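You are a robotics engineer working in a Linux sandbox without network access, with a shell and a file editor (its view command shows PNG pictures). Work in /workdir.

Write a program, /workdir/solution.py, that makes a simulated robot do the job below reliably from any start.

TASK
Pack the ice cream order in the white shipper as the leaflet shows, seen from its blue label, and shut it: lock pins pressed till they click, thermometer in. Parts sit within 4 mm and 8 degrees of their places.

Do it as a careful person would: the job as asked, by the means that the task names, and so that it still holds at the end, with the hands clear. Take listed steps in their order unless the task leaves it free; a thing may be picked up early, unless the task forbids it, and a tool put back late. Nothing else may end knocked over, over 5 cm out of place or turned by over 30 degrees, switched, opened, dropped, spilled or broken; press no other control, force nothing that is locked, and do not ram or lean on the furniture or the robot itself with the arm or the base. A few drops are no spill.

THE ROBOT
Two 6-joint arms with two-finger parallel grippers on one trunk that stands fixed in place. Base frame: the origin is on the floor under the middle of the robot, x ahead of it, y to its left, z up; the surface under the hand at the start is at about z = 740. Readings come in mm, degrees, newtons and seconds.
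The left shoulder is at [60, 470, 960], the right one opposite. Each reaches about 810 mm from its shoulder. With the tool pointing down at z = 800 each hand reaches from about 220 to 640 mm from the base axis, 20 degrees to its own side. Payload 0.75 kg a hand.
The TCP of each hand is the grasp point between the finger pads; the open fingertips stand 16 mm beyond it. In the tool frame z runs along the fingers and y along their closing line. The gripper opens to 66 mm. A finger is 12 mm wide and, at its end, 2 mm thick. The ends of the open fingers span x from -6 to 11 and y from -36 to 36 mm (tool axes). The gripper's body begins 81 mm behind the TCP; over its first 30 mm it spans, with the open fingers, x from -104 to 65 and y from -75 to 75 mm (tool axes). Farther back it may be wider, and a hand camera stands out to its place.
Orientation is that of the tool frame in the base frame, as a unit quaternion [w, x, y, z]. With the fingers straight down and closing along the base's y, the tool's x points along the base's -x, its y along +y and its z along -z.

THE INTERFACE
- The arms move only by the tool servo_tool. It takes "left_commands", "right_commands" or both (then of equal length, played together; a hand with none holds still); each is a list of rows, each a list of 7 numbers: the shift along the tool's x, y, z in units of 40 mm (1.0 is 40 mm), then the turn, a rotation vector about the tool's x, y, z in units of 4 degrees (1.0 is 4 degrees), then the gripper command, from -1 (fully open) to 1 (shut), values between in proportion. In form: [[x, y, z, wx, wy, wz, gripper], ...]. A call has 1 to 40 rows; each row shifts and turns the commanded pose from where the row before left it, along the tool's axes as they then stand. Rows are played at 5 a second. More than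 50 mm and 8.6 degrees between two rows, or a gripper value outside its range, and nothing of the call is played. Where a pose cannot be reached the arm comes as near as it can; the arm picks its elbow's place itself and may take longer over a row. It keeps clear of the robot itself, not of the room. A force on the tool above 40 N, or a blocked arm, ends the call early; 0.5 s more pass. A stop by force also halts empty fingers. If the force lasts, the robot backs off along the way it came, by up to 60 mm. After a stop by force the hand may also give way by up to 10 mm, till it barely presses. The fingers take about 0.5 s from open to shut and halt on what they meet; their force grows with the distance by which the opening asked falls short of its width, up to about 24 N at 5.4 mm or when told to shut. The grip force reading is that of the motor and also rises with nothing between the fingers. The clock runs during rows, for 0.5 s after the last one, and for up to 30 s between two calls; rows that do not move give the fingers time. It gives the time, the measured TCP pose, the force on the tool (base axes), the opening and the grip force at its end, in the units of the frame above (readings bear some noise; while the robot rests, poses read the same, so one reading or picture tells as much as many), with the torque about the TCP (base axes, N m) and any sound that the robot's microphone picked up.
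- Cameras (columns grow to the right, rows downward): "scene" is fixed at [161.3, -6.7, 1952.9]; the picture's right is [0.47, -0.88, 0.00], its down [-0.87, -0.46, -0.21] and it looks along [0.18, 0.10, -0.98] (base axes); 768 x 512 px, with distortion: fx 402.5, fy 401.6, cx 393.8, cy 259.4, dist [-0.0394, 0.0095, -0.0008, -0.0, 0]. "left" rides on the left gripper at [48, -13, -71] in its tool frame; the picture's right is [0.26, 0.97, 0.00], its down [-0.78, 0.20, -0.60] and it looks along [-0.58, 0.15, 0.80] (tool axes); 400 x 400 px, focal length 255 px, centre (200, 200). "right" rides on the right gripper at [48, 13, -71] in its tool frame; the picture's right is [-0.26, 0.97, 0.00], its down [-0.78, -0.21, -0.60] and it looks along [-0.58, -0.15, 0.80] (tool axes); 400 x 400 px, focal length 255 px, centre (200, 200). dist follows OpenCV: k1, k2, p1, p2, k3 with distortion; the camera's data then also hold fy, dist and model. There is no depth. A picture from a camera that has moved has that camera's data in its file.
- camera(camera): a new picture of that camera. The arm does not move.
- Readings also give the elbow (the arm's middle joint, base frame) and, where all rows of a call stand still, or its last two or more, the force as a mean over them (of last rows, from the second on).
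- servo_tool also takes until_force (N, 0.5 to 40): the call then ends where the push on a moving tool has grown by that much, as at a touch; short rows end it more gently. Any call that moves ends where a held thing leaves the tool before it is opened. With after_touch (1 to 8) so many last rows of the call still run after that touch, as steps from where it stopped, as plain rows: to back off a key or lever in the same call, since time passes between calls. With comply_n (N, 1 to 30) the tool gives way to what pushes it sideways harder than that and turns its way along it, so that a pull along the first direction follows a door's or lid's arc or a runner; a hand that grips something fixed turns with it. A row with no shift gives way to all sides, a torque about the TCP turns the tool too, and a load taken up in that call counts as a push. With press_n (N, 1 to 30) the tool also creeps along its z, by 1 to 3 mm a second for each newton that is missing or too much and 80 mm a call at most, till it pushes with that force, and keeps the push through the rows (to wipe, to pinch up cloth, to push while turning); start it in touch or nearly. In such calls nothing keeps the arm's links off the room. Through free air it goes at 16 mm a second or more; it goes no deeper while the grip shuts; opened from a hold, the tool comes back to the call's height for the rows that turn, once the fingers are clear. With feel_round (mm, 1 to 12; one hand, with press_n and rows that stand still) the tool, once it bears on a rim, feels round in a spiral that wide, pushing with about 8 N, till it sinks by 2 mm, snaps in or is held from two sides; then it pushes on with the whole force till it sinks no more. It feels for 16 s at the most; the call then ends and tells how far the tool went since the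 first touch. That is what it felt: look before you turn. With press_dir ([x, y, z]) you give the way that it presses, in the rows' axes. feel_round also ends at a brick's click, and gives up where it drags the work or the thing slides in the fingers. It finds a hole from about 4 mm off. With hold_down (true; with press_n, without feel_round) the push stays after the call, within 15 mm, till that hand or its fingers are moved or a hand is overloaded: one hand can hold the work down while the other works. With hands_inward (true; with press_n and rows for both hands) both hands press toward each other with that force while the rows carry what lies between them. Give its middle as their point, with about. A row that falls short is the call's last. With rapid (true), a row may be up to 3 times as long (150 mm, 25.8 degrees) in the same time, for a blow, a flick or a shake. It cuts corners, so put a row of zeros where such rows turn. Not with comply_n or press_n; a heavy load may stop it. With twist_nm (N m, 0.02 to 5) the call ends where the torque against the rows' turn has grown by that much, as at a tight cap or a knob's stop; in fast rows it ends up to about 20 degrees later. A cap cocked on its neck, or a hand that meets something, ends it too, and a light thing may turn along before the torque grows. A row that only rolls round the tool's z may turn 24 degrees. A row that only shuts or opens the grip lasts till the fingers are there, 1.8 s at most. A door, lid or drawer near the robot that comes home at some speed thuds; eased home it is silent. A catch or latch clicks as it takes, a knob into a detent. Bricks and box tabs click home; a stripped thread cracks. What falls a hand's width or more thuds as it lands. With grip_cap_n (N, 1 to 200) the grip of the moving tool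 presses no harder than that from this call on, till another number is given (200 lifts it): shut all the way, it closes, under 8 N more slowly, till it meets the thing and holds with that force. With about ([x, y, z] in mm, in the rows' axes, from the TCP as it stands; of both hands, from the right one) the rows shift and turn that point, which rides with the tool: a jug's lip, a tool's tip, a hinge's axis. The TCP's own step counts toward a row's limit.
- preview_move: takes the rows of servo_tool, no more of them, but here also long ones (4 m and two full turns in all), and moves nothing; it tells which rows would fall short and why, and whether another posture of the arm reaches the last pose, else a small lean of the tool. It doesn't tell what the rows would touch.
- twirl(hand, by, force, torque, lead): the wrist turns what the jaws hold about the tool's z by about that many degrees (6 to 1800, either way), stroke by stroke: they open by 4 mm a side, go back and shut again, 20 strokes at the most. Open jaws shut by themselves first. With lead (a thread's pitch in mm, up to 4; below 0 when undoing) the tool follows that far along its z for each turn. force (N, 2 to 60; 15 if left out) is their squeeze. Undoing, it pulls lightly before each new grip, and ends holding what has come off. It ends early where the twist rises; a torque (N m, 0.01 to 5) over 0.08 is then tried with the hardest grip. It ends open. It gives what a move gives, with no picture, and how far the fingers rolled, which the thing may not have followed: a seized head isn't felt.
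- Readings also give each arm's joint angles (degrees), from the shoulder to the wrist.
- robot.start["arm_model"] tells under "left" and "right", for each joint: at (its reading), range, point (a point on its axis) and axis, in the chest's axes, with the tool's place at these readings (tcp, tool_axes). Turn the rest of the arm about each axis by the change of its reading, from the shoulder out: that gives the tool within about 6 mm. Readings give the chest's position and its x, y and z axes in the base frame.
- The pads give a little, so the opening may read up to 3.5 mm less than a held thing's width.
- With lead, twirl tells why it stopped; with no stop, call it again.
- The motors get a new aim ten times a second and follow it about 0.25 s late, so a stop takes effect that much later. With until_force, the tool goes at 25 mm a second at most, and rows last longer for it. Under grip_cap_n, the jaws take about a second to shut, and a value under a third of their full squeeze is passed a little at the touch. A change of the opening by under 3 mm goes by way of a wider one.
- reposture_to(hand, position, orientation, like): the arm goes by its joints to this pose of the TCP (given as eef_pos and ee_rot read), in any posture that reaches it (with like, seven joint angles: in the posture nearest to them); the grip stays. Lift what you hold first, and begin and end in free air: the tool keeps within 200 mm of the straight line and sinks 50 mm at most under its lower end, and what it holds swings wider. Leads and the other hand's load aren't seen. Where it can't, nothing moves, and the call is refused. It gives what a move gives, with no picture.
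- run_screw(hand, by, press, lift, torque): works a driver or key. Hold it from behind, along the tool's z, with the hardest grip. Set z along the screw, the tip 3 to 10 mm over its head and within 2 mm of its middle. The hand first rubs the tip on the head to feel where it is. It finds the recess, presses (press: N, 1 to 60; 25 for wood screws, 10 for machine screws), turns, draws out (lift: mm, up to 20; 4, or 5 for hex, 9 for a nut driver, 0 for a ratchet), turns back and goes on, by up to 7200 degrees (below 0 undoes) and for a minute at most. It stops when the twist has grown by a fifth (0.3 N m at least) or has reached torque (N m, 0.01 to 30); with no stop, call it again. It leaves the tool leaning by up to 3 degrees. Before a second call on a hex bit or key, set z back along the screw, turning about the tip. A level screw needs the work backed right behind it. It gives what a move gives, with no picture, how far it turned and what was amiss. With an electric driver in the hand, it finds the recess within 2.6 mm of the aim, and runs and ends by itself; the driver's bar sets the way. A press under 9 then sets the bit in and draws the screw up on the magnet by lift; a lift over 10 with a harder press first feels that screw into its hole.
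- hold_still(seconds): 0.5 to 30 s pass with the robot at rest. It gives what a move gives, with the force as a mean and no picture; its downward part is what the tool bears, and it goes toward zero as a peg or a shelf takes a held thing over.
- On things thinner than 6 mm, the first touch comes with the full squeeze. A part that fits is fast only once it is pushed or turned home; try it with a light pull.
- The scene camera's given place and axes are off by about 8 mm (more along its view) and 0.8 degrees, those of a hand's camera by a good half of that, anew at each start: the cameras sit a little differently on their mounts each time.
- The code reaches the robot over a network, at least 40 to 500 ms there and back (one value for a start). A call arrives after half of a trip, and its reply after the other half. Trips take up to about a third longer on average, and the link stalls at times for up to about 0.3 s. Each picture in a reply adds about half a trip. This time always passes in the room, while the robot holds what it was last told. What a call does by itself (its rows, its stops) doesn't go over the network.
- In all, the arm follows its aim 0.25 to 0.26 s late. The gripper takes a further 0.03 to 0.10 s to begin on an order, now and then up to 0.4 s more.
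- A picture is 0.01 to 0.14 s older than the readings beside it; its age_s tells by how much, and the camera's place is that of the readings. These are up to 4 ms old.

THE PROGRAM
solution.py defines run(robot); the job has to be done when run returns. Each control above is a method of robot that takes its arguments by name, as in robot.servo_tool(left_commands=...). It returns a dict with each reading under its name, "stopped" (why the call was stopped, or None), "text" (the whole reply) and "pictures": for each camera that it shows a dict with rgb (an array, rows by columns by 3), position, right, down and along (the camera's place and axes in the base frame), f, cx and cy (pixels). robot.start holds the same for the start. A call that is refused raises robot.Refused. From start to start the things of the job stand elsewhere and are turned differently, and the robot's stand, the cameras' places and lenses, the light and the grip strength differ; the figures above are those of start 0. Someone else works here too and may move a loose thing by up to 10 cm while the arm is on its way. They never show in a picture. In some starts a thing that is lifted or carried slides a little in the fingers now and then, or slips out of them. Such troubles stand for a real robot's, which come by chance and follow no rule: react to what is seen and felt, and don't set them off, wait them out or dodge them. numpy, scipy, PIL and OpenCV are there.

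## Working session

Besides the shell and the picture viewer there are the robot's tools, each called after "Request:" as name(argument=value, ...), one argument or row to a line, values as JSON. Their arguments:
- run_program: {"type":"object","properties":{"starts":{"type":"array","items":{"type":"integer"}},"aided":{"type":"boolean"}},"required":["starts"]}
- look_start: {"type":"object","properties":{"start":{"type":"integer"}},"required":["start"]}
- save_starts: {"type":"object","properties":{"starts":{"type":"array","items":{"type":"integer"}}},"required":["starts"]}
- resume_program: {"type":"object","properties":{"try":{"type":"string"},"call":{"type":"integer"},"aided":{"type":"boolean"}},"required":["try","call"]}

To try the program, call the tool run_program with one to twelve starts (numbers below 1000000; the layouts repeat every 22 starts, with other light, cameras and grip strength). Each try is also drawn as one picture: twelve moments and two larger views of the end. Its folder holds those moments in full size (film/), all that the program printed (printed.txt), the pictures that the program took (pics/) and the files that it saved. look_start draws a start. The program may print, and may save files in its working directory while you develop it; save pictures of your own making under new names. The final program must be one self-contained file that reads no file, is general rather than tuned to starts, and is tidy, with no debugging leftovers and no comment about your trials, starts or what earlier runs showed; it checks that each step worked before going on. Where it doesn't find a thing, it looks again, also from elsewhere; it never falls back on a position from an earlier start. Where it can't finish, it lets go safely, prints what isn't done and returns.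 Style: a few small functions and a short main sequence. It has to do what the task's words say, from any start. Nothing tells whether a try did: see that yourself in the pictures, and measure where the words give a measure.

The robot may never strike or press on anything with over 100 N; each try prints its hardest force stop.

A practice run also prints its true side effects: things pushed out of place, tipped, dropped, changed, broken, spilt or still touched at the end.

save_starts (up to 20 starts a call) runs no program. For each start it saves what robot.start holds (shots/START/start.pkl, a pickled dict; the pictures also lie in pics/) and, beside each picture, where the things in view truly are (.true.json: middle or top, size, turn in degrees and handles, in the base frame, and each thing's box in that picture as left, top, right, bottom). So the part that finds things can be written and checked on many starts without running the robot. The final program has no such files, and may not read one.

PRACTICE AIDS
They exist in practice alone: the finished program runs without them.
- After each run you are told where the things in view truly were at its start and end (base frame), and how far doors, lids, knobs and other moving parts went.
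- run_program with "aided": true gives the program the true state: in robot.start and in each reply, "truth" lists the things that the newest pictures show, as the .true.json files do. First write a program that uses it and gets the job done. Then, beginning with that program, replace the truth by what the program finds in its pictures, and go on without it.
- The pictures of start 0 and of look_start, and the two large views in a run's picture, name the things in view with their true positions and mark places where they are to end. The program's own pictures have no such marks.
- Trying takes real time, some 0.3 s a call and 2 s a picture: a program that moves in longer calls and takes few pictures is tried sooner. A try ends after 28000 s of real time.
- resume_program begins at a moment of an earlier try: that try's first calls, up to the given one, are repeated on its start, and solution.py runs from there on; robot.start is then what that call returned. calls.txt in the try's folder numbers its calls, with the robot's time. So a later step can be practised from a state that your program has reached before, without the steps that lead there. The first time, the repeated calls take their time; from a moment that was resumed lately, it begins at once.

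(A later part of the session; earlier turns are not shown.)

```bash
cd /workdir && cat src/f_arm.py src/g_world.py src/h_moves.py
```

```text
# ---------------------------------------------------------------- moving an arm

FRICTION = np.array([0.15, 0.42, 0.38, 0.12, 0.22, 0.18])
GIVE = np.array([0.35, 0.27, 0.18, 0.7, 0.6, 1.0])  # degrees for each N m
PLAY = np.full(6, 0.07)


def camera_pose(position, right, down, along):
    u, _, v = np.linalg.svd(np.transpose([right, down, along]))
    pose = at(*position)
    pose[:3, :3] = u @ v
    return pose


class Arm:
    """An arm whose joints stand off their readings and trail their commands."""

    def __init__(self, robot, belief, name, side):
        self.robot, self.belief, self.name, self.side = robot, belief, name, side
        self.offset, self.play = belief.add([1.5, 1, 1, 3, 1.5, 3]), belief.add(PLAY)
        mount = camera_pose((48, -13 * side, -71), (0.257 * side, 0.9664, 0),
                            (-0.7754, 0.206 * side, -0.597), (-0.5768, 0.1535 * side, 0.8023))
        self.camera = Body(belief, self, mount, (3.2, 3.2, 7, 0.5, 0.5, 0.5))
        self.bias, self.friction = np.zeros(6), FRICTION.copy()
        self.other = self.command = self.work = self.held = self.grasp = None
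        self.opening, self.angles, self.shunned = OPEN, np.zeros(6), []
        self.read(robot.start)

    def read(self, reply):
        """Takes in a reply's readings; the tool's pose gives the joint angles more finely than they read."""
        w, x, y, z = reply[self.name + "_ee_rot"]
        read = at(*reply[self.name + "_eef_pos"])
        read[:3, :3] = Rotation.from_quat([x, y, z, w]).as_matrix()
        angles = np.delete(np.array(reply[self.name + "_joint angles"], float), 2)
        errors = to_step(inv(read) @ tool_pose(self.side, angles + 0.01 * np.eye(7, 6)))
        slopes = (errors[:6] - errors[6]) / 0.01
        angles -= np.linalg.solve(slopes @ slopes.T + 2 * np.eye(6), slopes @ errors[6])
        travel = abs(angles - self.angles).max()
        if travel > 0.06:
            self.belief.reset(self.play, PLAY)
            self.belief.widen(self.offset, np.full(6, 0.002 * np.sqrt(travel)))
        self.angles, self.width = angles, reply[self.name + "_grip_width"]

    @property
    def error(self):
        return self.belief.mean[self.offset] + self.belief.mean[self.play]

    @property
    def joints(self):
        return self.angles + self.error

    @property
    def pose(self):
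        return tool_pose(self.side, self.joints)

    def twists(self):
        twists = np.zeros((6, len(self.belief.mean)))
        frames = zip(link_frames(self.side, self.joints), JOINT_AXES)
        twists[:, self.offset] = twists[:, self.play] = np.transpose(
            [turning(frame, axis) * (-self.side if axis == Z else 1) for frame, axis in frames])
        return twists

    def parts(self):
        """The shapes of the arm with their poses, the two fingers first."""
        frames = link_frames(self.side, self.joints)
        return ([(FINGERS[s], frames[-1] @ at(y=s * self.width / 2)) for s in BOTH] + [(PALM, frames[-1])]
                + [(shape, frames[k]) for k, shape in LINKS.items()])

    def bearing(self, angles, push):
        """How far the command must lead the joints to push down with so many newtons."""
        heights = carry(tool_pose(self.side, angles + np.eye(7, 6)), FINGERTIP)[:, Z]
        return -GIVE * push * np.degrees(heights[:6] - heights[6]) / 1000

    def lead(self, angles, ways=0):
        """The command that holds the joints at these angles against their load, and their friction in these ways."""
        lever = 0.65 * np.sin(np.radians(angles[1] + 11)) + 0.43 * np.sin(np.radians(angles[1] + angles[2]))
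        sag = self.bearing(angles, self.held.kind.weight if self.held else 0) + [0, 1.45 * lever, 0.35, 0, 0, 0]
        return angles + self.bias - sag + ways * (self.friction + [0, 0.65 * abs(sag[1]), 0, 0, 0, 0])

    def take_command(self):
        """Gives the arm a command that is known exactly, where it stands."""
        self.bias = np.array([0, -0.2, 0, 0, 0, 0])
        self.command = tool_pose(self.side, self.lead(self.angles))
        x, y, z, w = Rotation.from_matrix(self.command[:3, :3]).as_quat().tolist()
        with contextlib.suppress(self.robot.Refused):
            self.read(self.robot.reposture_to(hand=self.name, position=self.command[:3, 3].tolist(),
                                              orientation=[w, x, y, z], like=np.insert(self.angles, 2, 0).tolist()))

    def send(self, commands):
        """Plays commanded poses, one for each row."""
        rows = []
        for command in commands:
            for pose in between(self.command, command, 48, 8.3):
                step = to_step(inv(self.command) @ pose) / [40, 40, 40, 4, 4, 4]
                rows.append([*step.tolist(), float(1 - 2 * self.opening / OPEN)])
                self.command = pose
        for first in range(0, len(rows), 40):
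            reply = self.robot.servo_tool(**{self.name + "_commands": rows[first:first + 40]})
            self.read(reply)
            self.other.read(reply)
            if self.work and any(sound in str(reply.get("heard")) for sound in ("snap", "click")):
                self.work.clicked = True
            if reply["stopped"] or "out of reach" in reply["text"]:
                self.take_command()
                raise Trouble(f"the {self.name} arm did not get there ({reply['stopped'] or 'out of reach'})")

    def follow(self, path, learn=True, push=0.0):
        """Goes through true joint angles, leading each joint by its friction, and rests without that lead."""
        stand, ways, commands = self.angles, np.zeros(6), []
        start = self.angles  #D
        path = np.unwrap([stand, *(np.asarray(path) - self.error)], period=360, axis=0)[1:]
        for angles in np.clip(path, JOINT_LOW - 2, JOINT_HIGH + 2):
            moves = abs(angles - stand) > 0.045
            ways, stand = np.where(moves, np.sign(angles - stand), ways), np.where(moves, angles, stand)
            commands.append(self.lead(angles, ways))
        commands += [commands[-1]] * 2 + [self.lead(angles)]
        self.send(tool_pose(self.side, commands + self.bearing(angles, push)))
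        short = np.clip((angles - self.angles) * ways, -0.6, 0.6)
        MOVES.append((self.side, learn, start, angles, self.angles, ways, self.lead(angles) - angles, self.lead(angles, 1) - self.lead(angles)))  #D
        if learn:
            self.bias += short * ways * 0.3
            self.friction = np.clip(self.friction + short * 0.1, FRICTION / 3, FRICTION * 2.5)

    def slide(self, pose, stride=12.0, learn=True):
        """Goes straight to a true pose."""
        path = solve_joints(self.side, between(self.pose, pose, stride))
        if np.isnan(path).any():
            raise Trouble(f"the {self.name} arm does not reach that far")
        self.follow(path, learn)

    def settle(self, pose, leeway, stride=12.0):
        """Goes straight to a true pose and corrects till it is there."""
        lead, last = np.zeros(3), np.inf
        for limit in (22, 12, 9, 9, 9):
            self.slide(at(*lead) @ pose, stride)
            miss = (self.pose - pose)[:3, 3]
            if norm(miss) > limit:
                raise Trouble(f"something is in the {self.name} hand's way")
            if norm(miss * [1, 1, 0.5]) < leeway:
                break
            lead, last = np.clip(lead - miss / 2 * (norm(miss) > 0.8 * last), -3, 3), norm(miss)

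    def grip(self, opening):
        self.opening = float(np.clip(opening, 0, OPEN))
        self.send([self.command] * 2)


def joint_way(side, start, end):
    """Joint angles from start to end, a row apart; slower at both ends and where the arm is stretched."""
    poses = tool_pose(side, np.linspace(start, end, 9))
    steps = to_step(inv(poses[:-1]) @ poses[1:])
    rows = 8 * max(norm(steps[:, :3], axis=1).max() / 36, norm(steps[:, 3:], axis=1).max() / 7.5, 0.01)
    shares = [0.0]
    while (share := shares[-1]) < 1:
        elbow = start[2] + share * (end[2] - start[2])
        pace = np.clip(min((elbow - 16) / 34, 0.4 + 0.4 * rows * min(share, 1 - share)), 0.25, 1)
        shares.append(min(share + pace / rows, 1))
    return start + np.outer(shares[1:], end - start)


# ---------------------------------------------------------------- the table and what is on it

class Terrain:
    """A map of the heights of shapes on the table."""
    CORNER, SIZE = np.array([100, -900]), np.array([900, 2000])

    def __init__(self, parts):
        heights = np.zeros(self.SIZE[::-1], np.uint8)
        solids = [carry(pose, solid.corners) for shape, pose in parts for solid in shape.solids]
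        for corners in sorted(solids, key=lambda corners: corners[:, Z].max()):
            outline = cv2.convexHull((corners[:, :2] - self.CORNER).round().astype(np.int32))
            cv2.fillConvexPoly(heights, outline, int(np.clip(corners[:, Z].max() - TABLE + 0.5, 0, 255)))
        self.grown = {0: heights}

    def height(self, points, margin=0):
        """The greatest height within the margin of each point."""
        if margin not in self.grown:
            disc = cv2.getStructuringElement(cv2.MORPH_ELLIPSE, (2 * margin + 1,) * 2)
            self.grown[margin] = cv2.dilate(self.grown[0], disc)
        x, y = np.moveaxis(np.clip(points[..., :2] - self.CORNER + 0.5, 0, self.SIZE - 1).astype(int), -1, 0)
        return TABLE + self.grown[margin][y, x]

    def gap(self, points, margin):
        """How far each set of points stays above everything within the margin."""
        return (points[..., Z] - self.height(points, margin)).min(-1)


@dataclass(eq=False)
class Place:
    """Where a thing of a kind may rest, on a host or on the table.

    depth is the length of the way in, entry its stations, and drop the height at which it ends.
    """
    kind: Kind
    host: Thing
    local: np.ndarray
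    depth: float
    entry: tuple = ()
    drop: float = -2.0
    leeway: float = 3.3

    @property
    def pose(self):
        return self.host.pose @ self.local if self.host else self.local

    def misfit(self, pose):
        """How far a thing with this pose is from the place, and by what angle."""
        offset, middle = inv(self.pose) @ pose, self.kind.shape.middle
        cosine = offset[Z, Z] if self.kind.spins == ROUND else min(offset[Z, Z], abs(offset[X, X]))
        return norm(carry(offset, middle) - middle), np.degrees(np.arccos(np.clip(cosine, -1, 1)))

    def holds(self, thing, lenience=1.0):
        distance, angle = self.misfit(thing.pose)
        note("misfit", thing.name, distance, angle)  #D
        return max(distance, angle / 1.8) < self.leeway * lenience


def divider_entry(kind):
    """A divider goes in with one end first; that end is butted against its groove before the other comes down."""
    slant = about(Y, np.degrees(5 / kind.shape.high[X]))
    return at(z=44), at(-2, 0, 35) @ slant, at(-2, 0, 28) @ slant, at(2.5, 0, 28) @ slant, at(2, 0, 18)


# A brick passes the shipper's rim on the inside, then follows the wall down past the inner frame.
BRICK_ENTRY = at(0, -2, 84), at(0, -2, 57), at(0, 1.3, 21)


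def leaflet(shipper, lid):
    """The seats of each of the leaflet's steps. The label is on the shipper's -y side, so -x is its left."""
    return [[Place(LONG, shipper, at(z=18), 40, divider_entry(LONG))],
            [Place(SHORT, shipper, at(33 * s, 0, 18) @ about(Z, 90), 40, divider_entry(SHORT)) for s in BOTH],
            [Place(CUPS[flavour], shipper, at(x, 33.5 * s, 18), 44)
             for flavour, x in (("strawberry", -66.5), ("chocolate", 0), ("pistachio", 66.5)) for s in BOTH],
            [Place(BRICK, shipper, about(Z, yaw) @ at(0, y, 18), 79, BRICK_ENTRY, drop=3)
             for yaw, y in ((0, 88.5), (180, 88.5), (-90, 121.5), (90, 121.5))],
            [Place(LID, shipper, at(z=85), 15)],
            [Place(PIN, shipper, at(169 * s, 0, 70), 27, drop=1, leeway=11) for s in BOTH],
            [Place(THERMOMETER, lid, at(z=11.5), 44.5, drop=1)]]


class World:
    def __init__(self, robot):
        self.robot, self.belief, self.things = robot, Belief(), []
        self.left, self.right = self.arms = [Arm(robot, self.belief, *arm) for arm in (("left", 1), ("right", -1))]
        self.left.other, self.right.other = self.right, self.left
        picture = robot.start["pictures"]["scene"]
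        stand = camera_pose(*(picture[key] for key in ("position", "right", "down", "along")))
        self.scene = Body(self.belief, None, stand, (8, 8, 18, 0.7, 0.7, 0.7))
        self.shipper, self.lid = self.add("shipper", SHIPPER), self.add("lid", LID)
        self.rack, self.tray = self.add("divider rack", RACK), self.add("brick tray", TRAY)
        self.dividers = [self.add("long divider", LONG)] + [self.add("short divider", SHORT) for _ in BOTH]
        self.bricks = [self.add("ice brick", BRICK) for _ in TRAY_SLOTS]
        self.cups = [self.add(flavour + " cup", kind) for flavour, kind in CUPS.items() for _ in BOTH]
        self.pins = [self.add("lock pin", PIN) for _ in BOTH]
        self.thermometer = self.add("thermometer", THERMOMETER)
        self.steps = leaflet(self.shipper, self.lid)
        self.seats = sum(self.steps, [])
        self.room, self.berth, self.reserved = None, None, []

    def add(self, name, kind):
        self.things.append(Thing(self.belief, name, kind))
        return self.things[-1]

    def known(self):
        return [thing for thing in self.things if thing.found and getattr(thing.parent, "found", True)]

    def open_seats(self, among=None):
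        return [seat for seat in among or self.seats if all(thing.home is not seat for thing in self.things)]

    def parts(self, *but):
        return [(thing.shape, thing.pose) for thing in self.known() if thing not in but]

    def terrain(self, *but):
        return Terrain(self.parts(self.left.held, self.right.held, *but))

    def picture(self, arm=None, masked=True):
        """A view from an arm's camera, or else from the scene camera."""
        name, camera = (arm.name, arm.camera) if arm else ("scene", self.scene)
        screens = arm.parts()[:2] + arm.other.parts() if arm else self.left.parts() + self.right.parts()
        return View(self.robot.camera(camera=name)["pictures"][name], camera, screens * masked)

    def look(self, arm=None):
        """Takes a picture and fits all that it shows, the most telling things first."""
        view = self.picture(arm)
        counts = {thing: Marks(view, thing.shape, thing.pose, self.parts(thing)).count for thing in self.known()}
        for thing in sorted(counts, key=lambda thing: (thing.parent in self.arms, -counts[thing])):
            if counts[thing] >= FEW:
                covered = thing is self.shipper and self.lid.parent
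                view.shares[thing] = fit(view, thing, self.parts(thing), 0.85 if covered else MATCH)
        if self.lid.parent is self.shipper and view.shows(self.lid):
            view.shares[self.shipper] = view.shares[self.lid]
        for thing in view.shares:
            thing.misses = 0 if view.shows(thing) else thing.misses + (view.shows(thing, MISS) is False)
        seen(self, view)  #D
        return view


# ---------------------------------------------------------------- getting about

TRUNK = np.array([158.0, 808.0])  # x and z of the trunk's upper front edge
KNUCKLES = np.array([(0, 27, -18), (0, -27, -18), (0, 53, -75), (0, -53, -75), (-77, 0, -116), (40, 0, -93)])


def strain(arm, joints):
    """A cost for postures that grows toward the arm's limits and where it met trouble; infinite beyond the limits."""
    angles = joints - arm.error
    costs, allowed = np.full(angles.shape[:-1], np.inf), ((angles > JOINT_LOW) & (angles < JOINT_HIGH)).all(-1)
    angles = angles[allowed]
    room = norm(np.maximum(carry(tool_pose(arm.side, angles), KNUCKLES)[..., ::2] - TRUNK, 0), axis=2).min(1)
    _, _, elbow, roll, pitch, spin = angles.T
    excesses = [(52 - elbow) / 13, (elbow - 134) / 5, (30 - pitch) / 12, abs(roll) / 90, abs(spin) / 150, (90 - room) / 8]
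    costs[allowed] = (np.square(np.maximum(excesses, 0)).sum(0) + np.where(room > 62, 0, np.inf)
                      + sum(3 * np.exp(-norm(angles - other, axis=1) / 30) for other in arm.shunned))
    return costs


def homeward(arm, tool):
    """The way from the wrist to the shoulder."""
    return SHOULDER * [1, arm.side, 1] - carry(tool, [0, 0, -HAND])


def reaching(arm, tool, pivot, span):
    """The tool's pose, leant about a pivot as far as it takes to keep the wrist within a span of the shoulder."""
    for _ in range(3):
        way = homeward(arm, tool)
        axis = np.cross(carry(tool, [0, 0, -HAND]) - pivot, unit(way))
        lean = min(np.degrees(max(norm(way) - span, 0) / norm(axis)), 10)
        tool = to_pose(np.r_[pivot, unit(axis) * lean]) @ at(*-pivot) @ tool
    way = homeward(arm, tool)
    return at(*unit(way) * max(norm(way) - span, 0)) @ tool


def raised(arm, pose, height):
    """The pose lifted by a height, without stretching the arm any further if it is near its full length."""
    lifted = at(z=height) @ pose
    return reaching(arm, lifted, lifted[:3, 3], np.clip(norm(homeward(arm, pose)), 596, 600.5))


def holding(arm, pose):
    """The tool's pose that gives the held thing a pose; at the end of the arm's reach the thing leans a little."""
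    return reaching(arm, pose @ inv(arm.held.local), pose[:3, 3], 599)


def hand_points(arm):
    """Points all over the hand and what it holds, in the tool's frame."""
    points = [finger_points(max(arm.width, arm.opening)), PALM_POINTS]
    if arm.held:
        points.append(carry(arm.held.local, arm.held.shape.points[::5]))
    return np.vstack(points)


def elbow_room(arm, joints):
    """How far the arm keeps from the other one in each posture."""
    frames = link_frames(arm.side, joints)
    points = np.concatenate([carry(frames[-1], hand_points(arm)[::3]), carry(frames[-1], PALM.corners),
                             carry(frames[2], LINKS[2].points[::20])], -2)
    others = arm.other.parts() + [(thing.shape, thing.pose) for thing in [arm.other.held] if thing]
    return np.min([shape.distance(carry(inv(pose), points.reshape(-1, 3))).reshape(len(joints), -1).min(1)
                   for shape, pose in others], 0)


def way_to(world, arm, goal):
    """Joint angles up from where the hand is, over everything, and down to a pose."""
    terrain, points = world.terrain(), hand_points(arm)
    for level in TABLE + np.arange(20 if arm.held else 110, 300, 15):
        up, down = (solve_joints(arm.side, np.array([raised(arm, end, height) for height in climb(
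            level - carry(end, points)[:, Z].min())])) for end in (arm.pose, goal))
        over = joint_way(arm.side, up[-1], down[-1])
        if terrain.gap(carry(tool_pose(arm.side, np.vstack([up[-1], over])), points), 22).min() > 20:
            return np.vstack([up, over, down[::-1]])
    raise Trouble(f"the {arm.name} arm has no free way")


def climb(height):
    """Heights for the rows of a rise that begins gently."""
    heights = [0.0]
    while heights[-1] < height:
        heights.append(min(heights[-1] + min(5 + 0.6 * heights[-1], 25), height))
    return heights


def travel(world, arm, goal):
    """Takes the hand to a pose; the other arm steps back first if it is in the way."""
    path = way_to(world, arm, goal)
    if elbow_room(arm, path).min() < 45:
        step_back(world, arm.other)
    arm.follow(path)


def step_back(world, arm):
    arm.follow(way_to(world, arm, at(330, 450 * arm.side, 980) @ about(Y, 180)))


def park(world, arm):
    """Swings the arm off the table, where it hides nothing from the scene camera."""
    arm.follow(way_to(world, arm, at(20, 250 * arm.side, 1020) @ about(Z, -100 * arm.side) @ about(Y, 180)))


FOCUS = np.array([12.0, 0.0, 70.0])


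def viewpoint(world, arm, point, distance, dislike):
    """A cost and a free pose from which the arm's camera sees the point; dislike rates sight lines and postures."""
    yaw, pitch, roll, far = RANDOM.uniform([-180, -30, -20, 0.9], [180, 60, 20, 2.2], (4000, 4)).T
    turns = about(Z, yaw) @ about(X, roll) @ about(Y, 180 - pitch)
    eye = arm.camera.local[:3, 3]
    sights = carry(turns, unit(FOCUS - eye))
    poses = at(*(point - sights * far[:, None] * distance - carry(turns, eye)).T) @ turns
    joints = solve_joints(arm.side, poses)
    costs = strain(arm, joints) / 3 + np.nan_to_num(
        4 * abs(far - 1) + dislike(sights, joints) + abs(joints - arm.joints).max(1) / 120)
    best = np.argsort(costs)[:min(300, np.isfinite(costs).sum())]
    terrain, points = world.terrain(), carry(poses[best], np.vstack([finger_points(OPEN), PALM_POINTS]))
    rays = point - sights[best, None] * np.arange(50, 250, 8)[:, None]
    best = best[(terrain.gap(points, 22) > 25) & (abs(points[..., X] - 445).max(1) < 295) & (terrain.gap(rays, 4) > 0)]
    for k in best:
        if elbow_room(arm, joints[k:k + 1]) > 60:
            if not arm.other.held or elbow_room(arm, way_to(world, arm, poses[k])).min() >= 45:
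                return costs[k], poses[k]
    return np.inf, None


def from_above(sights, joints):
    return 8 * (1 + sights[:, Z])


def aslant(sights, joints):
    return 8 * abs(sights[:, Z] + 0.8)


def inspect(world, point, distance, dislike=from_above):
    """A view of a point by the free arm that can see it best, or else by the scene camera."""
    choices = [(*viewpoint(world, arm, point, distance, dislike), arm) for arm in world.arms if not arm.held]
    _, pose, arm = min(choices, key=lambda choice: choice[0])
    if pose is None:
        return world.look()
    arm.opening = OPEN
    travel(world, arm, pose)
    return world.look(arm)
```

```bash
cd /workdir && cat src/i_find.py src/j_plan.py
```

```text
# ---------------------------------------------------------------- finding things

AREA = (np.array([210.0, -720.0]), np.array([810.0, 880.0]))


def laden(world, thing):
    """The shape of a thing together with all that rides on it."""
    load = [Solid(*np.split(carry(part.local, solid.corners), 2), solid.colour)
            for part in world.things if part.parent is thing for solid in part.shape.solids]
    return Shape(thing.shape.solids + load) if load else thing.shape


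def resting_poses(terrain, stance, yaws, area, tile, stride):
    """Groups of poses, tile by tile and yaw by yaw, in which a thing may rest in an area."""
    steps = grid(*[np.arange(0, tile, stride)] * 2)
    for corner in grid(*(np.arange(low, high, tile) for low, high in zip(*area))):
        spots = corner + steps
        heights = terrain.height(spots)
        for yaw in yaws:
            yield at(*spots.T, heights) @ about(Z, yaw) @ stance


def yaws_for(kind, stance, step):
    """The yaws that make a difference to a thing in a stance."""
    return np.arange(0, 360 / len(kind.spins) if abs(stance[Z, Z]) > 0.9 else 360, step)


def haunts(world, kind, area):
    """For each stance, the groups of poses in which a thing may be in an area."""
    terrain = world.terrain()
    fittings = [world.rack.pose @ socket for socket in kind.sockets]
    fittings += [seat.pose for seat in world.open_seats() if seat.kind is kind and world.room]
    for stance in kind.stances:
        yaws = yaws_for(kind, stance, 24 if kind.shape.radius < 50 else 10)
        yield [*resting_poses(terrain, stance, yaws, area, 210, 10), *(pose[None] for pose in fittings)]
        fittings = []


def candidates(world, thing, views, area):
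    """Likely poses of a lost thing in an area, best first, with their ratings."""
    finds, taken, whole = [], world.parts(), laden(world, thing)
    for view in views:
        view.discount(taken)
    for groups in haunts(world, thing.kind, area):
        others = list(taken)
        for rating, pose in hunt(views, whole, groups):
            if all(shape.distance(carry(inv(place) @ pose, thing.shape.bulk)) > 1.5 for shape, place in others):
                finds.append((rating, pose))
                others.append((thing.shape, pose))
        finds.sort(key=lambda find: -find[0])
        if finds and finds[0][0] > 0.35 and area is AREA:
            break
    note("candidates", thing.name, *[(round(float(r), 2), carry(p, thing.shape.middle).round(), round(float(p[2, 2]), 1)) for r, p in finds[:3]])  #D
    return finds


def examine(world, thing, pose):
    """Looks closely whether a thing has about this pose, twice if it is easily mistaken; gives the views."""
    if len(thing.kind.spins) == 1 and pose[:3, X] @ thing.pose[:3, X] < 0:
        pose = pose @ about(Z, 180)
    thing.put(pose)
    thing.loosen(6, 5, thing.kind.tips)
    thing.found, sights, views = True, [], []

    def sameness(lines, joints):
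        return aslant(lines, joints) + sum(8 * np.exp(-3 * norm(lines - sight, axis=1)) for sight in sights)

    for least in (0.62, 0.62) if thing.kind is THERMOMETER or pose[Z, Z] < 0.9 else (MATCH,):
        if thing.found:
            views.append(inspect(world, thing.middle, 150 + thing.shape.radius, sameness))
            sights.append(unit(thing.middle - views[-1].pose[:3, 3]))
            thing.found = bool(views[-1].shows(thing, least))
    return views


def find(world, thing, views, area):
    """Examines the likeliest places of a thing, and what lies around them, till one proves right."""
    for _, pose in candidates(world, thing, views, area)[:3]:
        fresh, spot = examine(world, thing, pose), thing.middle[:2]
        if not thing.found:
            for rating, nearby in candidates(world, thing, fresh, (spot - 210, spot + 200))[:1]:
                if rating > 0.3:
                    examine(world, thing, nearby)
        if thing.found:
            return


def find_again(world, thing):
    """Searches for a thing in its last place, then near that, then all over the table."""
    last = np.r_[np.clip(thing.middle[:2], *AREA), TABLE]
    views = examine(world, thing, thing.pose) if thing.middle[Z] > TABLE else []
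    if views and not thing.found:
        views += [inspect(world, last, 380), inspect(world, last, 380, aslant)]
        find(world, thing, views, (last[:2] - 210, last[:2] + 200))
    for dislike in (from_above, aslant):
        if not thing.found:
            views = [inspect(world, point, 400, dislike) for point in grid([350, 550], range(-400, 700, 250), [TABLE])]
            for arm in world.arms:
                (step_back if arm.held else park)(world, arm)
            find(world, thing, [world.look()] + views, AREA)
    if not thing.found:
        raise Trouble(f"the {thing.name} is not to be found")


def find_furniture(world, view):
    """Finds the shipper, the lid and the two trays, with what stands in their slots."""
    for thing, load, slots in ((world.lid, [], []), (world.shipper, [], []),
                               (world.rack, world.dividers, RACK_SLOTS), (world.tray, world.bricks, TRAY_SLOTS)):
        for part, slot in zip(load, slots):
            part.put(thing.pose @ slot, thing)
            part.loosen(1.5, 0.5)
            part.found = True
        thing.shape = laden(world, thing)
        groups = resting_poses(Terrain([]), np.eye(4), range(0, 360 if load else 180, 12), AREA, 315, 15)
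        thing.put(hunt([view], thing.shape, groups)[0][1])
        thing.loosen(25, 3)
        thing.found = (fit(view, thing, [], 0.3) or 0) >= 0.3
        thing.shape = thing.kind.shape
        note("furniture", thing.name, thing.found, to_step(thing.pose))  #D


def fit_fingers(world, arm):
    """Learns how a hand's camera sits on its mount from where it sees the fingers."""
    fingers, view = Thing(world.belief, "fingers", Kind(fingers_shape(arm.width))), world.picture(arm, masked=False)
    fingers.put(arm.pose, arm)

    def share(ahead, least=2.0):
        world.belief.mean[arm.camera.slot][Z] = ahead
        return fit(view, fingers, [], least) or 0

    fitted = share(max(range(-24, 25, 6), key=share), 0.92) >= 0.92
    world.belief.mean[arm.camera.slot][Z] *= fitted
    note("fingers", fitted, world.belief.mean[arm.camera.slot])  #D
    return fitted


def calibrate(world, arm, points):
    """Learns the errors of an arm and its camera from views of the points in varied postures."""
    views, postures, fitted = [], [], False

    def sameness(sights, joints):
        return from_above(sights, joints) / 2 + sum(
            3 * np.exp(-norm((joints - other)[:, 3:] / [25, 25, 70], axis=1)) for other in postures)

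    for point in points:
        _, pose = viewpoint(world, arm, point, 380, sameness)
        if pose is not None:
            travel(world, arm, pose)
            fitted = fitted or fit_fingers(world, arm)
            views.append(world.look(arm))
            postures.append(arm.joints)
    note("offset", world.belief.mean[arm.offset], np.sqrt(np.diag(world.belief.cov))[arm.offset], world.belief.mean[arm.camera.slot])  #D
    return views


def label_odds(world, turn):
    """How blue the label's place is with the shipper's frame turned so; undecided if it cannot be seen."""
    def dislike(sights, joints):
        return 6 * norm(sights - unit(pose[:3, :3] @ [0, 1, -1]), axis=1) + 20 * (sights @ pose[:3, Y] < 0.2)

    pose = world.shipper.pose @ turn
    view = inspect(world, carry(pose, LABEL.middle), 280, dislike)
    pose = world.shipper.pose @ turn
    if unit(carry(pose, LABEL.middle) - view.pose[:3, 3]) @ pose[:3, Y] < 0.15:
        return 0.25
    return Marks(view, LABEL, pose, world.parts()).tint(view, pose, 0.25)


def find_label(world):
    """Turns the shipper's frame so that the blue label is on its -y side."""
    shipper = world.shipper
    near, far = sorted(about(Z, [0, 180]), key=lambda turn: -(shipper.pose @ turn)[:2, Y].sum())
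    odds = label_odds(world, near)
    note("label", odds)  #D
    if odds < 0.5:
        odds -= label_odds(world, far)
        note("label", odds)  #D
    if abs(odds) < 0.15:
        raise Trouble("the shipper's label is not to be seen")
    shipper.put(shipper.pose @ (near if odds > 0 else far))
    shipper.loosen(3, 1)


def survey(world):
    """Finds everything, and learns the arms' errors on the way."""
    for thing in world.things:
        thing.found = False
    for arm in world.arms:
        arm.take_command()
        park(world, arm)
    scene = world.picture()
    find_furniture(world, scene)
    rack, tray = world.rack.pose, world.tray.pose
    views = calibrate(world, world.left, [world.shipper.middle, world.lid.middle, world.shipper.middle,
                                          *carry(rack, [(130, 0, 0), (-50, 0, 0), (-230, 0, 0)])])[-3:]
    step_back(world, world.left)
    views += calibrate(world, world.right, carry(tray, [(50, 100, 40), (50, 0, 40), (0, 200, 40), (-100, 80, 0),
                                                        (-100, -150, 0), (100, -200, 0)]))[-3:]
    scene.pose = world.scene.pose
    for thing in world.things:
        if not thing.found:
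            find(world, thing, [scene] + views, AREA)
    find_label(world)
    corners = np.vstack([carry(thing.pose, thing.shape.corners) for thing in world.things[:4]])[:, :2]
    world.room = corners.min(0), np.array([BACK, corners[:, Y].max()])


# ---------------------------------------------------------------- choosing grasps and places

HOP = 4.0  # the cost of setting a thing down and taking it up again


def effort(arm, tools, lift):
    """The strain of holding and lifting with the tool at each pose."""
    lifted = at(z=lift) @ tools
    ways = homeward(arm, lifted)
    excess = np.maximum(norm(ways, axis=-1) - 598, 0)
    lifted[..., :3, 3] += unit(ways) * excess[..., None]
    lean = np.degrees(np.arccos(np.clip(-tools[..., Z, Z], -1, 1)))
    costs = sum(strain(arm, solve_joints(arm.side, ends)) for ends in (tools, lifted)) / 2 + np.square(lean / 35) + excess / 3
    return np.where((lean < 56) & (excess < 16), costs, np.inf)


def options(arm, kind, choices, pose, lift, terrain, slack):
    """Tool poses and costs for each spin and grasp of a thing at a pose, with the hand opened by the slack."""
    tools = pose[..., None, None, :, :] @ about(Z, kind.spins)[:, None] @ [grasp.pose for grasp in choices]
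    costs = (effort(arm, tools, lift) if arm else np.zeros(tools.shape[:-2])) + [grasp.cost / 2 for grasp in choices]
    usable = np.isfinite(costs)
    spread = np.array([finger_points(min(grasp.width + slack, OPEN)) for grasp in choices])
    fingers, palm = carry(tools[usable], spread[np.nonzero(usable)[-1]]), carry(tools[usable], PALM_POINTS)
    for points, margin, gap, cost in ((fingers, 1, -3, np.inf), (fingers, 1, 1, 6), (fingers, 4, 1, 1.5),
                                      (fingers, 9, 1, 0.7), (palm, 16, 4, np.inf), (palm, 22, 14, 1)):
        costs[usable] += np.where(terrain.gap(points, margin) < gap, cost, 0)
    return tools, costs


def taking(arm, kind, pose, terrain):
    return options(arm, kind, kind.grasps, pose, 30, terrain, SLACK)[1]


def leaving(arm, choices, place, terrain):
    pose = at(z=np.clip(place.drop + 2, 0, 5)) @ place.pose
    return options(arm, place.kind, choices, pose, place.depth, terrain, 6)[1]


def free_places(world, thing, arms):
    """Places to set a thing aside, spread about where the arms reach best."""
    kind, terrain = thing.kind, Terrain(world.parts(thing) + world.reserved)
    depth = thing.shape.solids[-1].corners[0, Z] or 12
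    places = [Place(kind, world.rack, socket, depth, leeway=10) for socket in kind.sockets]
    places = [place for place in places if terrain.gap(carry(place.pose, [thing.shape.bulk]), 9) > 0]
    spots = grid(*(np.arange(low + 30, high - 30, 10) for low, high in zip(*world.room)))
    spots = spots[np.argsort(sum(np.square(norm(spots - SHOULDER[:2] * [1, arm.side], axis=1) - 430) for arm in arms))]
    heights = terrain.height(spots)
    spots = np.c_[spots, heights][(heights < TABLE + 10) & (terrain.height(spots, 22) < heights + 2)][:1500]
    turns = [about(Z, yaw) @ rest for rest in kind.rests for yaw in yaws_for(kind, rest, 30)]
    for turn in turns:
        points = spots[:, None] + carry(turn, thing.shape.points[thing.shape.sharp][::3])
        left = spots[((points[..., :2] > world.room[0]) & (points[..., :2] < world.room[1])).all((1, 2))
                     & (terrain.height(points, 12).max(1) < spots[:, Z] + 2)]
        for _ in range(min(120 // len(turns), 40)):
            if len(left):
                places.append(Place(kind, None, at(*left[0]) @ turn, 0, leeway=10))
                left = left[norm(left - left[0], axis=1) > 25 + 3 * len(turns)]
    return places


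def detours(world, thing, goals, arms):
    """The goals and places on the way to them, each with the cost of going on from there."""
    kind, terrain, stages = thing.kind, world.terrain(thing), free_places(world, thing, arms)
    ends = np.min([[leaving(arm, kind.grasps, goal, terrain).min(0) for arm in world.arms] for goal in goals], 0)
    holds = np.reshape([[taking(arm, kind, stage.pose, terrain).min(0) for arm in world.arms] for stage in stages],
                       (-1, *ends.shape))
    onward = np.full(len(stages), np.inf)
    for _ in range(3):
        carrying = np.minimum(ends, (holds + onward[:, None, None]).min(0, initial=np.inf))
        onward = (holds + carrying).min((1, 2)) + [HOP * (2 if stage.host else 1) for stage in stages]
    return dict(zip(stages, onward)) | dict.fromkeys(goals, 0)


def plan(world, thing, goals):
    """The arm and the grasp for the next move toward one of the goals, and the places where that move may end."""
    kind, terrain, stops = thing.kind, world.terrain(thing), dict.fromkeys(goals, 0)

    def finishing():
        return {arm: np.min([leaving(arm, kind.grasps, stop, terrain).min(0) + onward
                             for stop, onward in stops.items() if onward < np.inf], 0) for arm in world.arms}

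    starts, ends = {arm: taking(arm, kind, thing.pose, terrain) for arm in world.arms}, finishing()
    giver, taker = (min(world.arms, key=lambda arm: costs[arm].min()) for costs in (starts, ends))
    if min((starts[arm] + ends[arm]).min() for arm in world.arms) > starts[giver].min() + ends[taker].min() + HOP:
        stops = detours(world, thing, goals, (giver, taker))
        ends = finishing()
    arm = min(world.arms, key=lambda arm: (starts[arm] + ends[arm]).min())
    note("plan", thing.name, arm.name, (starts[arm] + ends[arm]).min(), "start", starts[arm].min(), len(stops))  #D
    return arm, cheapest_grasp(thing, starts[arm] + ends[arm]), stops


def cheapest_grasp(thing, costs, choices=None):
    if not np.isfinite(costs.min()):
        raise Unreachable(f"the {thing.name} cannot be grasped as it lies")
    spin, index = np.unravel_index(costs.argmin(), costs.shape)
    grasp = (choices or thing.kind.grasps)[index]
    return Grasp(about(Z, thing.kind.spins[spin]) @ grasp.pose, grasp.width)


def cheapest_stop(world, arm, stops):
    """The best place, and the spin there, for what an arm holds, as it lies in the hand."""
    terrain, holds = world.terrain(), [Grasp(inv(arm.held.local), arm.grasp.width)]
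    if abs(to_step(arm.held.local @ arm.grasp.pose)).max() < 8:
        holds.append(arm.grasp)
    costs = {stop: leaving(arm, holds, stop, terrain).min(1) + onward for stop, onward in stops.items()}
    place = min(costs, key=lambda stop: costs[stop].min())
    if not np.isfinite(costs[place].min()):
        raise Trouble(f"the {arm.held.name} cannot be set down as it is held")
    note("stop", "seat" if place in world.seats else to_step(place.pose), costs[place].min(), stops[place])  #D
    return place, about(Z, place.kind.spins[costs[place].argmin()])
```

```bash
cd /workdir && cat src/k_skills.py src/l_drag.py src/z_main.py
```

```text
# ---------------------------------------------------------------- picking up and putting down

def stand_off(world, arm, pose):
    """A pose back from a grasp, where the wide open fingers are clear of everything."""
    back = pose @ at(z=-30)
    return raised(arm, back, max(35, 15 - world.terrain().gap(carry(back, finger_points(OPEN)), 12)))


def lose(thing, why):
    """Marks a thing, or what it is seated in, as lost."""
    while thing.home:
        thing = thing.parent
    thing.put(thing.pose)
    thing.found = False
    raise Trouble(f"the {thing.name} {why}")


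def confirm(world, arm, thing):
    """Looks at a thing, which has to be where it is believed to be."""
    if world.look(arm).shows(thing) is False:
        thing.loosen(8, 3, thing.kind.tips)
        if not world.look(arm).shows(thing):
            lose(thing, "has moved")


def check_hold(arm):
    """Makes sure that the fingers still hold the thing."""
    if not -3.9 < arm.width - arm.grasp.width < 3 or arm.width < 0.6:
        thing, arm.held = arm.held, None
        lose(thing, "is not in the hand")


def allow_slip(arm, amount):
    arm.held.doubt(amount * np.array([2, 0.2, 2, 0.5, 4, 0.3]), arm.pose @ PADS)


def approach(world, arm, thing, grasp):
    """Brings the open hand close above a grasp, and looks at the thing twice on the way."""
    arm.opening, arm.work = OPEN, thing
    travel(world, arm, stand_off(world, arm, thing.pose @ grasp.pose))
    thing.loosen(2, 1)
    confirm(world, arm, thing)
    arm.opening = min(grasp.width + SLACK, OPEN)
    arm.slide(raised(arm, thing.pose @ grasp.pose, 28))
    thing.loosen(1, 0.5)
    confirm(world, arm, thing)


def seize(world, arm, thing, grasp):
    approach(world, arm, thing, grasp)
    arm.settle(raised(arm, thing.pose @ grasp.pose, 0), 1.2, 8)
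    note("at grasp", to_step(inv(thing.pose @ grasp.pose) @ arm.pose), arm.joints.round())  #D
    arm.grip(grasp.width + 8)
    arm.grip(0)
    note("gripped", arm.width)  #D


def withdraw(world, arm):
    """Opens a little and draws the hand clear."""
    arm.grip(arm.width + 9)
    arm.held = None
    arm.slide(raised(arm, arm.pose, 26), 6)
    arm.slide(stand_off(world, arm, arm.pose), 20)
    arm.grip(OPEN)


def take(world, arm, thing, grasp):
    """Lifts a thing, which the fingers centre between them and which rides with the hand from then on."""
    seize(world, arm, thing, grasp)
    pads = grasp.pose @ PADS
    slip = to_step(inv(thing.pose @ pads) @ arm.pose @ PADS) * [1, 0, 1, 0, 1, 0]
    thing.put(arm.pose @ PADS @ inv(pads @ to_pose(slip)), arm)
    thing.doubt([1, 0.3, 1, 0.8, 1, 0.5], arm.pose @ PADS)
    arm.held, arm.grasp, thing.clicked = thing, grasp, False
    check_hold(arm)
    arm.slide(raised(arm, arm.pose, 18), 5)
    check_hold(arm)


def witness(world, arm):
    """Has the other arm look at what this one holds, from the side and slantwise to the fingers' closing line."""
    def dislike(sights, _=None):
        return 14 * abs(sights[..., Z] + 0.6) + 4 * abs(abs(unit(sights[..., :2]) @ arm.pose[:2, Y]) - 0.65)

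    other, point = arm.other, (arm.held.middle + arm.held.pose[:3, 3]) / 2
    sight, distance = point - other.camera.pose[:3, 3], max(290, 2.1 * arm.held.shape.radius)
    aside = norm(unit(sight) - other.pose[:3, :3] @ unit(FOCUS - other.camera.local[:3, 3]))
    if aside < 0.2 and abs(norm(sight) - distance) < 110 and dislike(unit(sight)) < 2.5:
        return world.look(other)
    return inspect(world, point, distance, dislike)


def find_in_hand(world, arm, view):
    """Searches a view for the held thing, which may have swung or slid far between the fingers."""
    thing, before, pads = arm.held, arm.held.pose, arm.pose @ PADS
    for swing in (0, -20, 20, -40, 40, -60, 60, 0):
        thing.put(pads @ about(Y, swing) @ inv(pads) @ before, arm)
        allow_slip(arm, 2.5)
        if (fit(view, thing, world.parts(thing), 0.65) or 0) >= 0.65:
            note("found in hand", swing, to_step(thing.local @ arm.grasp.pose))  #D
            return


def measure(world, arm, place, again=False):
    """Looks how the held thing stands to a place; with both hands' cameras where it has to fit into something."""
    check_hold(arm)
    allow_slip(arm, 0.4 if again else 1)
    if place.host:
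        place.host.loosen(2, 1)
    view = world.look(arm) if not place.host else world.look(arm.other) if again else witness(world, arm)
    if view.shows(arm.held) is False:
        find_in_hand(world, arm, view)
    if place.host and not world.look(arm).shows(place.host) and not view.shows(place.host):
        confirm(world, arm, place.host)


def wiggle(arm, pose, size):
    """Bears down lightly with the held thing while circling and twisting it about a pose."""
    beat = np.arange(1, 29) * np.pi / 3.5
    swell = size * np.sin(beat / 8)
    poses = pose @ at(swell * np.cos(beat), swell * np.sin(beat)) @ about(Z, 0.4 * swell * np.sin(0.6 * beat))
    arm.follow([solve_joints(arm.side, holding(arm, pose)) for pose in poses], False, 1.7 * size)


def lower(arm, goal, slack=0.0):
    """Lets the held thing down to a pose step by step, and works it in where it catches sooner than the slack allows."""
    thing, lead = arm.held, np.zeros(3)
    sizes = [1.2, 1.8] if thing.kind in (PIN, THERMOMETER) else [2, 3, 4, 5]
    for _ in range(40):
        height = (thing.pose - goal)[Z, 3]
        aim = at(z=height - 6 if height > 8 else 0) @ goal
        arm.slide(holding(arm, at(*lead) @ aim), 3.5, learn=False)
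        left = (thing.pose - goal)[Z, 3]
        note("lower", to_step(inv(goal) @ thing.pose), lead)  #D
        caught = lead[Z] < -2 and left > height - 1.2
        if left < 2 or caught and left < slack:
            return True
        if caught and not sizes:
            break
        if caught:
            wiggle(arm, at(z=left) @ goal, sizes.pop(0))
            note("wiggled", to_step(inv(goal) @ thing.pose))  #D
        lead = np.clip(lead - (thing.pose - aim)[:3, 3] / 2, [-1.5, -1.5, -3], 1.5) * (not caught)
    return False


def set_in(world, arm, place, spin):
    """Takes the held thing along the way into a place; tells whether it got there."""
    thing = arm.held
    stations = [place.pose @ station @ spin for station in place.entry] or [at(z=place.depth + 5) @ place.pose @ spin]
    arm.settle(holding(arm, stations[0]), 1.0 if place.host else 3.0)
    note("over", to_step(inv(stations[0]) @ thing.pose), "in hand", to_step(thing.local @ arm.grasp.pose), arm.joints.round())  #D
    if not all(lower(arm, station) for station in stations[1:]):
        return False
    if thing.kind in (LONG, SHORT) and place.entry:
        measure(world, arm, place, again=True)
        note("entered", to_step(inv(place.pose @ spin) @ thing.pose))  #D
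        if abs(thing.pose[Z, X]) > 0.028:
            return False
    return lower(arm, at(z=place.drop) @ place.pose @ spin, 9)


def release(world, arm, place, pose):
    """Lets go of the held thing and looks whether it has come to rest at about this pose."""
    thing = arm.held
    check_hold(arm)
    thing.put(pose, place.host)
    thing.loosen(2.5, 3, 2.5)
    withdraw(world, arm)
    if place.host:
        place.host.loosen(1.5, 0.7)
        world.look(arm.other)
    confirm(world, arm, thing)


def put(world, arm, place, spin):
    """Carries the held thing to a place, lines it up by sight and sets it in."""
    def over(height):
        return holding(arm, at(z=place.depth + height) @ place.pose @ spin)

    hold = arm.held.local
    travel(world, arm, over(22))
    for _ in range(5):
        measure(world, arm, place)
        if abs(to_step(arm.held.local @ inv(hold))[4]) > 12:
            raise Trouble(f"the {arm.held.name} has swung in the fingers")
        if place.host:
            arm.slide(over(12))
            measure(world, arm, place, again=True)
        if set_in(world, arm, place, spin):
            return release(world, arm, place, place.pose @ spin)
        arm.slide(over(22), 6)
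    raise Trouble(f"the {arm.held.name} does not go in")


def bring(world, thing, goals):
    """Gets a thing to one of the places, in several moves if need be, and tells to which."""
    for _ in range(6):
        checkpoint(world, thing.name)  #D
        if thing.parent in world.arms:
            arm, stops = thing.parent, detours(world, thing, goals, [thing.parent])
            put(world, arm, *cheapest_stop(world, arm, stops))
        near = min(goals, key=lambda goal: goal.misfit(thing.pose))
        if near.misfit(thing.pose)[0] < 12 and not near.holds(thing):
            thing.loosen(2, 2, 2)
            inspect(world, thing.middle, 150 + thing.shape.radius, aslant)
        if near.holds(thing):
            return near
        arm, grasp, stops = plan(world, thing, goals)
        take(world, arm, thing, grasp)
        put(world, arm, *cheapest_stop(world, arm, stops))
    raise Trouble(f"the {thing.name} does not stay in its place")


def set_aside(world, thing, arms):
    places = free_places(world, thing, arms)
    if not places:
        raise Trouble(f"there is no room to set the {thing.name} down")
    bring(world, thing, places)


def bear_down(arm, pin, end):
    """Pushes the fingertips toward a pose, firmly at least, and harder till the pin clicks or they slip off it."""
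    arm.slide(end, 2, learn=False)
    for push in (4, 7, 10, 13, 16, 19, 22):
        miss = (arm.pose - end)[:3, 3]
        if (push <= 10 or not pin.clicked) and norm(miss[:2]) < 8 and miss[Z] > -4:
            arm.follow([solve_joints(arm.side, end)], False, push)
            note("pressed", push, (arm.pose - end)[:3, 3])  #D
    arm.slide(raised(arm, end, 18), 6, learn=False)


def press_home(world, pin, seat):
    """Presses a pin that stands in its hole home with the shut fingers; one that will not click is taken out."""
    for _ in range(3):
        costs = {arm: options(arm, PIN, PRESSES, pin.pose, 28, world.terrain(pin), SLACK)[1] for arm in world.arms}
        arm = min(costs, key=lambda arm: costs[arm].min())
        touch = cheapest_grasp(pin, costs[arm], PRESSES)
        approach(world, arm, pin, touch)
        arm.grip(1)
        arm.settle(raised(arm, pin.pose @ touch.pose, 5), 1.2, 8)
        home = at(z=(seat.pose - pin.pose)[Z, 3]) @ pin.pose
        bear_down(arm, pin, raised(arm, home @ touch.pose, -1))
        pin.put(home if pin.clicked else pin.pose, seat.host)
        pin.loosen(1, 1, 3)
        withdraw(world, arm)
        confirm(world, arm, pin)
        if pin.clicked:
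            return
    set_aside(world, pin, [arm])
    raise Trouble("the lock pin does not click")


# ---------------------------------------------------------------- pulling the shipper within reach

FOOTPRINT = SHIPPER.shape.points[(SHIPPER.shape.points[:, Z] < 1) | (abs(SHIPPER.shape.points[:, X]) > 187)][::3]
FINGER_ROOM = Shape([block(-25, 25, -40, 40, 0, 90)])


def flat_poses(spots):
    """Poses on the table for rows of x, y and yaw."""
    return at(spots[..., 0], spots[..., 1], TABLE) @ about(Z, spots[..., 2])


def spot_of(pose):
    return np.r_[pose[:2, 3], np.degrees(np.arctan2(pose[Y, X], pose[X, X]))]


def packing_needs(world):
    """For each open seat that is hard to reach: the arms, the tool poses on the shipper, their costs and the lift."""
    pose = world.shipper.pose
    for seat in world.open_seats():
        if seat.kind in (LONG, SHORT, BRICK, LID, PIN):
            terrain = Terrain([(SHIPPER.shape, pose)] + [(LID.shape, pose @ at(z=85))] * (seat.kind is PIN))
            tools, costs = options(None, seat.kind, seat.kind.grasps, at(z=4) @ seat.pose, 0, terrain, 6)
            good = (costs < 5) & (tools[..., Z, Z] < -0.6)
            yield world.arms if seat.kind in (BRICK, PIN) else [world.left], inv(pose) @ tools[good], costs[good], seat.depth


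def cheapest_spot(seed, free, cost):
    """The cheapest free spot about a seed, found by drawing ever closer samples."""
    spots = seed[None]
    for spread in ([90, 90, 15], [25, 25, 6], [8, 12, 3], [3, 6, 1]):
        tries = np.vstack([spots, spots[RANDOM.integers(len(spots), size=8000)] + RANDOM.normal(0, spread, (8000, 3))])
        tries = tries[free(tries, 5)][:200]
        spots = tries[np.argsort(cost(tries))[:6]] if len(tries) else spots
    return spots[0]


def drag_route(world, movable):
    """Poses along a free way to where the shipper is easiest to pack; none if it stands well enough."""
    pose, first = world.shipper.pose, world.dividers[0]
    terrain = Terrain(world.parts(world.shipper, *movable) + [(FINGER_ROOM, first.pose)] * (not first.home))
    start, needs = spot_of(pose), list(packing_needs(world))

    def free(spots, margin):
        points = carry(flat_poses(spots), FOOTPRINT)
        trodden = (abs(carry(inv(pose), points)[..., :2]) < SHIPPER.shape.high[:2] + 20).all(-1)
        allowed = (points[..., X] > world.room[0][X]) & (points[..., X] < BACK) & (points[..., Y] < world.room[1][Y])
        return ((terrain.height(points, margin) == TABLE) & (trodden | allowed)).all(-1)

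    def cost(spots):
        return norm((spots - start) / [150, 150, 60], axis=1) + sum(
            np.min([effort(arm, flat_poses(spots)[:, None] @ tools, lift) + costs for arm in arms], (0, 2), initial=30)
            for arms, tools, costs, lift in needs)

    goals = np.array([cheapest_spot(start + [0, 0, turn], free, cost) for turn in (0, -90, 90)])
    gains = cost(start[None]) - cost(goals)
    note("berth", start, cost(start[None]), goals[gains.argmax()], gains)  #D
    nudges = np.array(sorted(grid(range(-80, 81, 4), range(-80, 81, 4), [0]), key=norm))
    for goal in goals[np.argsort(-gains)[:(gains > 2).sum()]]:
        spots = np.linspace(start, goal, int(norm((goal - start) / [20, 20, 6])) + 2)[1:-1]
        fitting = free(spots[:, None] + nudges, 7)
        spots = np.vstack([start, spots + nudges[fitting.argmax(1)], goal])
        if fitting.any(1).all() and free(goal, 5) and abs(np.diff(spots, axis=0)).max() < 40:
            return list(flat_poses(spots[1:]))
    return []


def drag(world, route):
    """Slides the shipper by its wall along the route, as far as one grasp will take it."""
    shipper, poses = world.shipper, np.array([world.shipper.pose, *route])
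    corners = carry(poses, SHIPPER.shape.corners[:4])
    holds = carry(poses[1:], [grasp.pose[:3, 3] for grasp in SHIPPER.grasps])
    twists = abs(np.cross(corners[1:, None] - holds[:, :, None], unit(np.diff(corners, axis=0))[:, None])[..., Z].mean(2))
    strains = {arm: taking(arm, SHIPPER, poses, world.terrain(shipper)) for arm in world.arms}
    count = max(np.isfinite(np.maximum.accumulate(costs)).sum(0).max() for costs in strains.values())
    if count < 2:
        raise Trouble("the shipper is out of reach")
    costs = {arm: strains[arm][:count].max(0) + twists[:count - 1].mean(0) / 40 for arm in world.arms}
    arm = min(costs, key=lambda arm: costs[arm].min())
    seize(world, arm, shipper, cheapest_grasp(shipper, costs[arm]))
    tool = arm.pose
    for pose in [*poses[1:count], poses[count - 1]]:
        tool = pose @ inv(flat_poses(spot_of(shipper.pose))) @ tool
        arm.slide(raised(arm, tool, 0), 5, learn=False)
        shipper.put(pose)
        shipper.loosen(8, 3, 1.5)
        if not world.look().shows(shipper):
            confirm(world, arm, shipper)
        note("dragged", to_step(inv(pose) @ shipper.pose), to_step(inv(tool) @ arm.pose), arm.width)  #D
        if abs(arm.width - 18) > 7 or norm((arm.pose - tool)[:3, 3]) > 12:
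            break
    withdraw(world, arm)
    shipper.put(flat_poses(spot_of(shipper.pose)))
    shipper.loosen(4, 2)
    confirm(world, arm, shipper)


def draw_near(world):
    """Pulls the shipper closer if the arms could not pack it where it is; small things in its way go aside first."""
    for _ in range(5):
        if world.berth and max(world.berth.misfit(world.shipper.pose)) < 6:
            return
        small = [thing for thing in world.cups + world.pins + [world.thermometer] if not thing.home]
        route = drag_route(world, small + [thing for thing in world.things if thing.home])
        if not route:
            break
        world.reserved = [(SHIPPER.shape, pose) for pose in route]
        swept = Terrain(world.reserved)
        for arm in world.arms:
            if arm.held:
                set_aside(world, arm.held, [arm])
        for thing in small:
            if thing.parent is not world.rack and swept.height(carry(thing.pose, thing.shape.corners), 10).max() > TABLE:
                set_aside(world, thing, world.arms)
        world.reserved = []
        checkpoint(world, "drag")  #D
        drag(world, route)
    world.berth = Place(SHIPPER, None, world.shipper.pose, 0)


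# ---------------------------------------------------------------- the job

def take_stock(world):
    """Draws the empty hands clear, and finds again what is lost or no longer shows in its place."""
    for arm in world.arms:
        if arm.held:
            with contextlib.suppress(Trouble):
                check_hold(arm)
        if not arm.held and arm.opening < OPEN:
            withdraw(world, arm)
    world.look()
    for thing in world.things:
        if not thing.found or thing.misses > 1 and not thing.home and thing.parent not in world.arms:
            note("STOCK", thing.name, thing.found, thing.misses)  #D
            find_again(world, thing)


def review(world):
    """Looks over the packed parts; those that do not sit right are to be done again."""
    packed = [thing for thing in world.things if thing.home]
    for thing in packed:
        thing.loosen(1, 1, 1)
    views = [inspect(world, point, 300) for point in carry(world.shipper.pose, [(-70, 0, 80), (70, 0, 80)])]
    for thing in packed:
        note("review", thing.name, *thing.home.misfit(thing.pose), [view.shares.get(thing) and round(float(view.shares[thing]), 2) for view in views])  #D
        if all(view.shows(thing, MISS) is False for view in views):
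            thing.home, thing.found = None, False
        elif any(view.shows(thing) for view in views) and not thing.home.holds(thing, 1.3):
            thing.home = None
    return all(thing.home for thing in packed)


def fill(world, seats):
    """Puts the part that is nearest to hand in one of the seats."""
    for arm in world.arms:
        if arm.held and all(seat.kind is not arm.held.kind for seat in seats):
            set_aside(world, arm.held, [arm])
    draw_near(world)
    spare = [thing for thing in world.things if not thing.home and any(seat.kind is thing.kind for seat in seats)]
    spare.sort(key=lambda thing: (thing.parent not in world.arms, abs(thing.middle - world.shipper.middle)[Y]))
    for thing in spare:
        with contextlib.suppress(Unreachable):
            seat = bring(world, thing, [seat for seat in seats if seat.kind is thing.kind])
            thing.put(thing.pose, seat.host)
            thing.loosen(1, 1, 1)
            if thing.kind is PIN:
                press_home(world, thing, seat)
            thing.home, world.left.shunned, world.right.shunned = seat, [], []
            verdict(world, thing, thing.home)  #D
            return
    raise Trouble(f"the {spare[0].name} cannot be grasped as it lies")


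def advance(world):
    """Does the next bit of the job; tells whether all is done and checked."""
    if not world.room:
        survey(world)
    take_stock(world)
    for seats in filter(None, map(world.open_seats, world.steps)):
        if seats[0].kind is not LID or world.lid.parent or review(world):
            fill(world, seats)
        return False
    return review(world)


def clear_hands(world):
    """Sets down what is still held, and takes the hands away."""
    for arm in world.arms * 3:
        with contextlib.suppress(Trouble, world.robot.Refused):
            if arm.held:
                set_aside(world, arm.held, [arm])
            if arm.opening < OPEN:
                withdraw(world, arm)
    for arm in world.arms:
        with contextlib.suppress(Trouble, world.robot.Refused):
            step_back(world, arm)


def run(robot):
    robot = Logged(robot)  #D
    world, tries, done = World(robot), collections.Counter(), False
    resume(robot, world)  #D
    while not done and tries[len(world.open_seats())] < 8:
        tries[len(world.open_seats())] += 1
        try:
            done = advance(world)
        except (Trouble, robot.Refused) as trouble:
            print(f"Mishap: {trouble}.")
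            for arm in world.arms:
                arm.shunned.append(arm.angles)
            note("MISHAP", trouble)  #D
            checkpoint(world, "mishap")  #D
    clear_hands(world)
    parts = [thing.name for thing in world.things if not thing.home and any(seat.kind is thing.kind for seat in world.seats)]
    print("The order is packed and shut." if done else f"Not done: {', '.join(parts) or 'the last check'}.")
    finish(world)  #D
```

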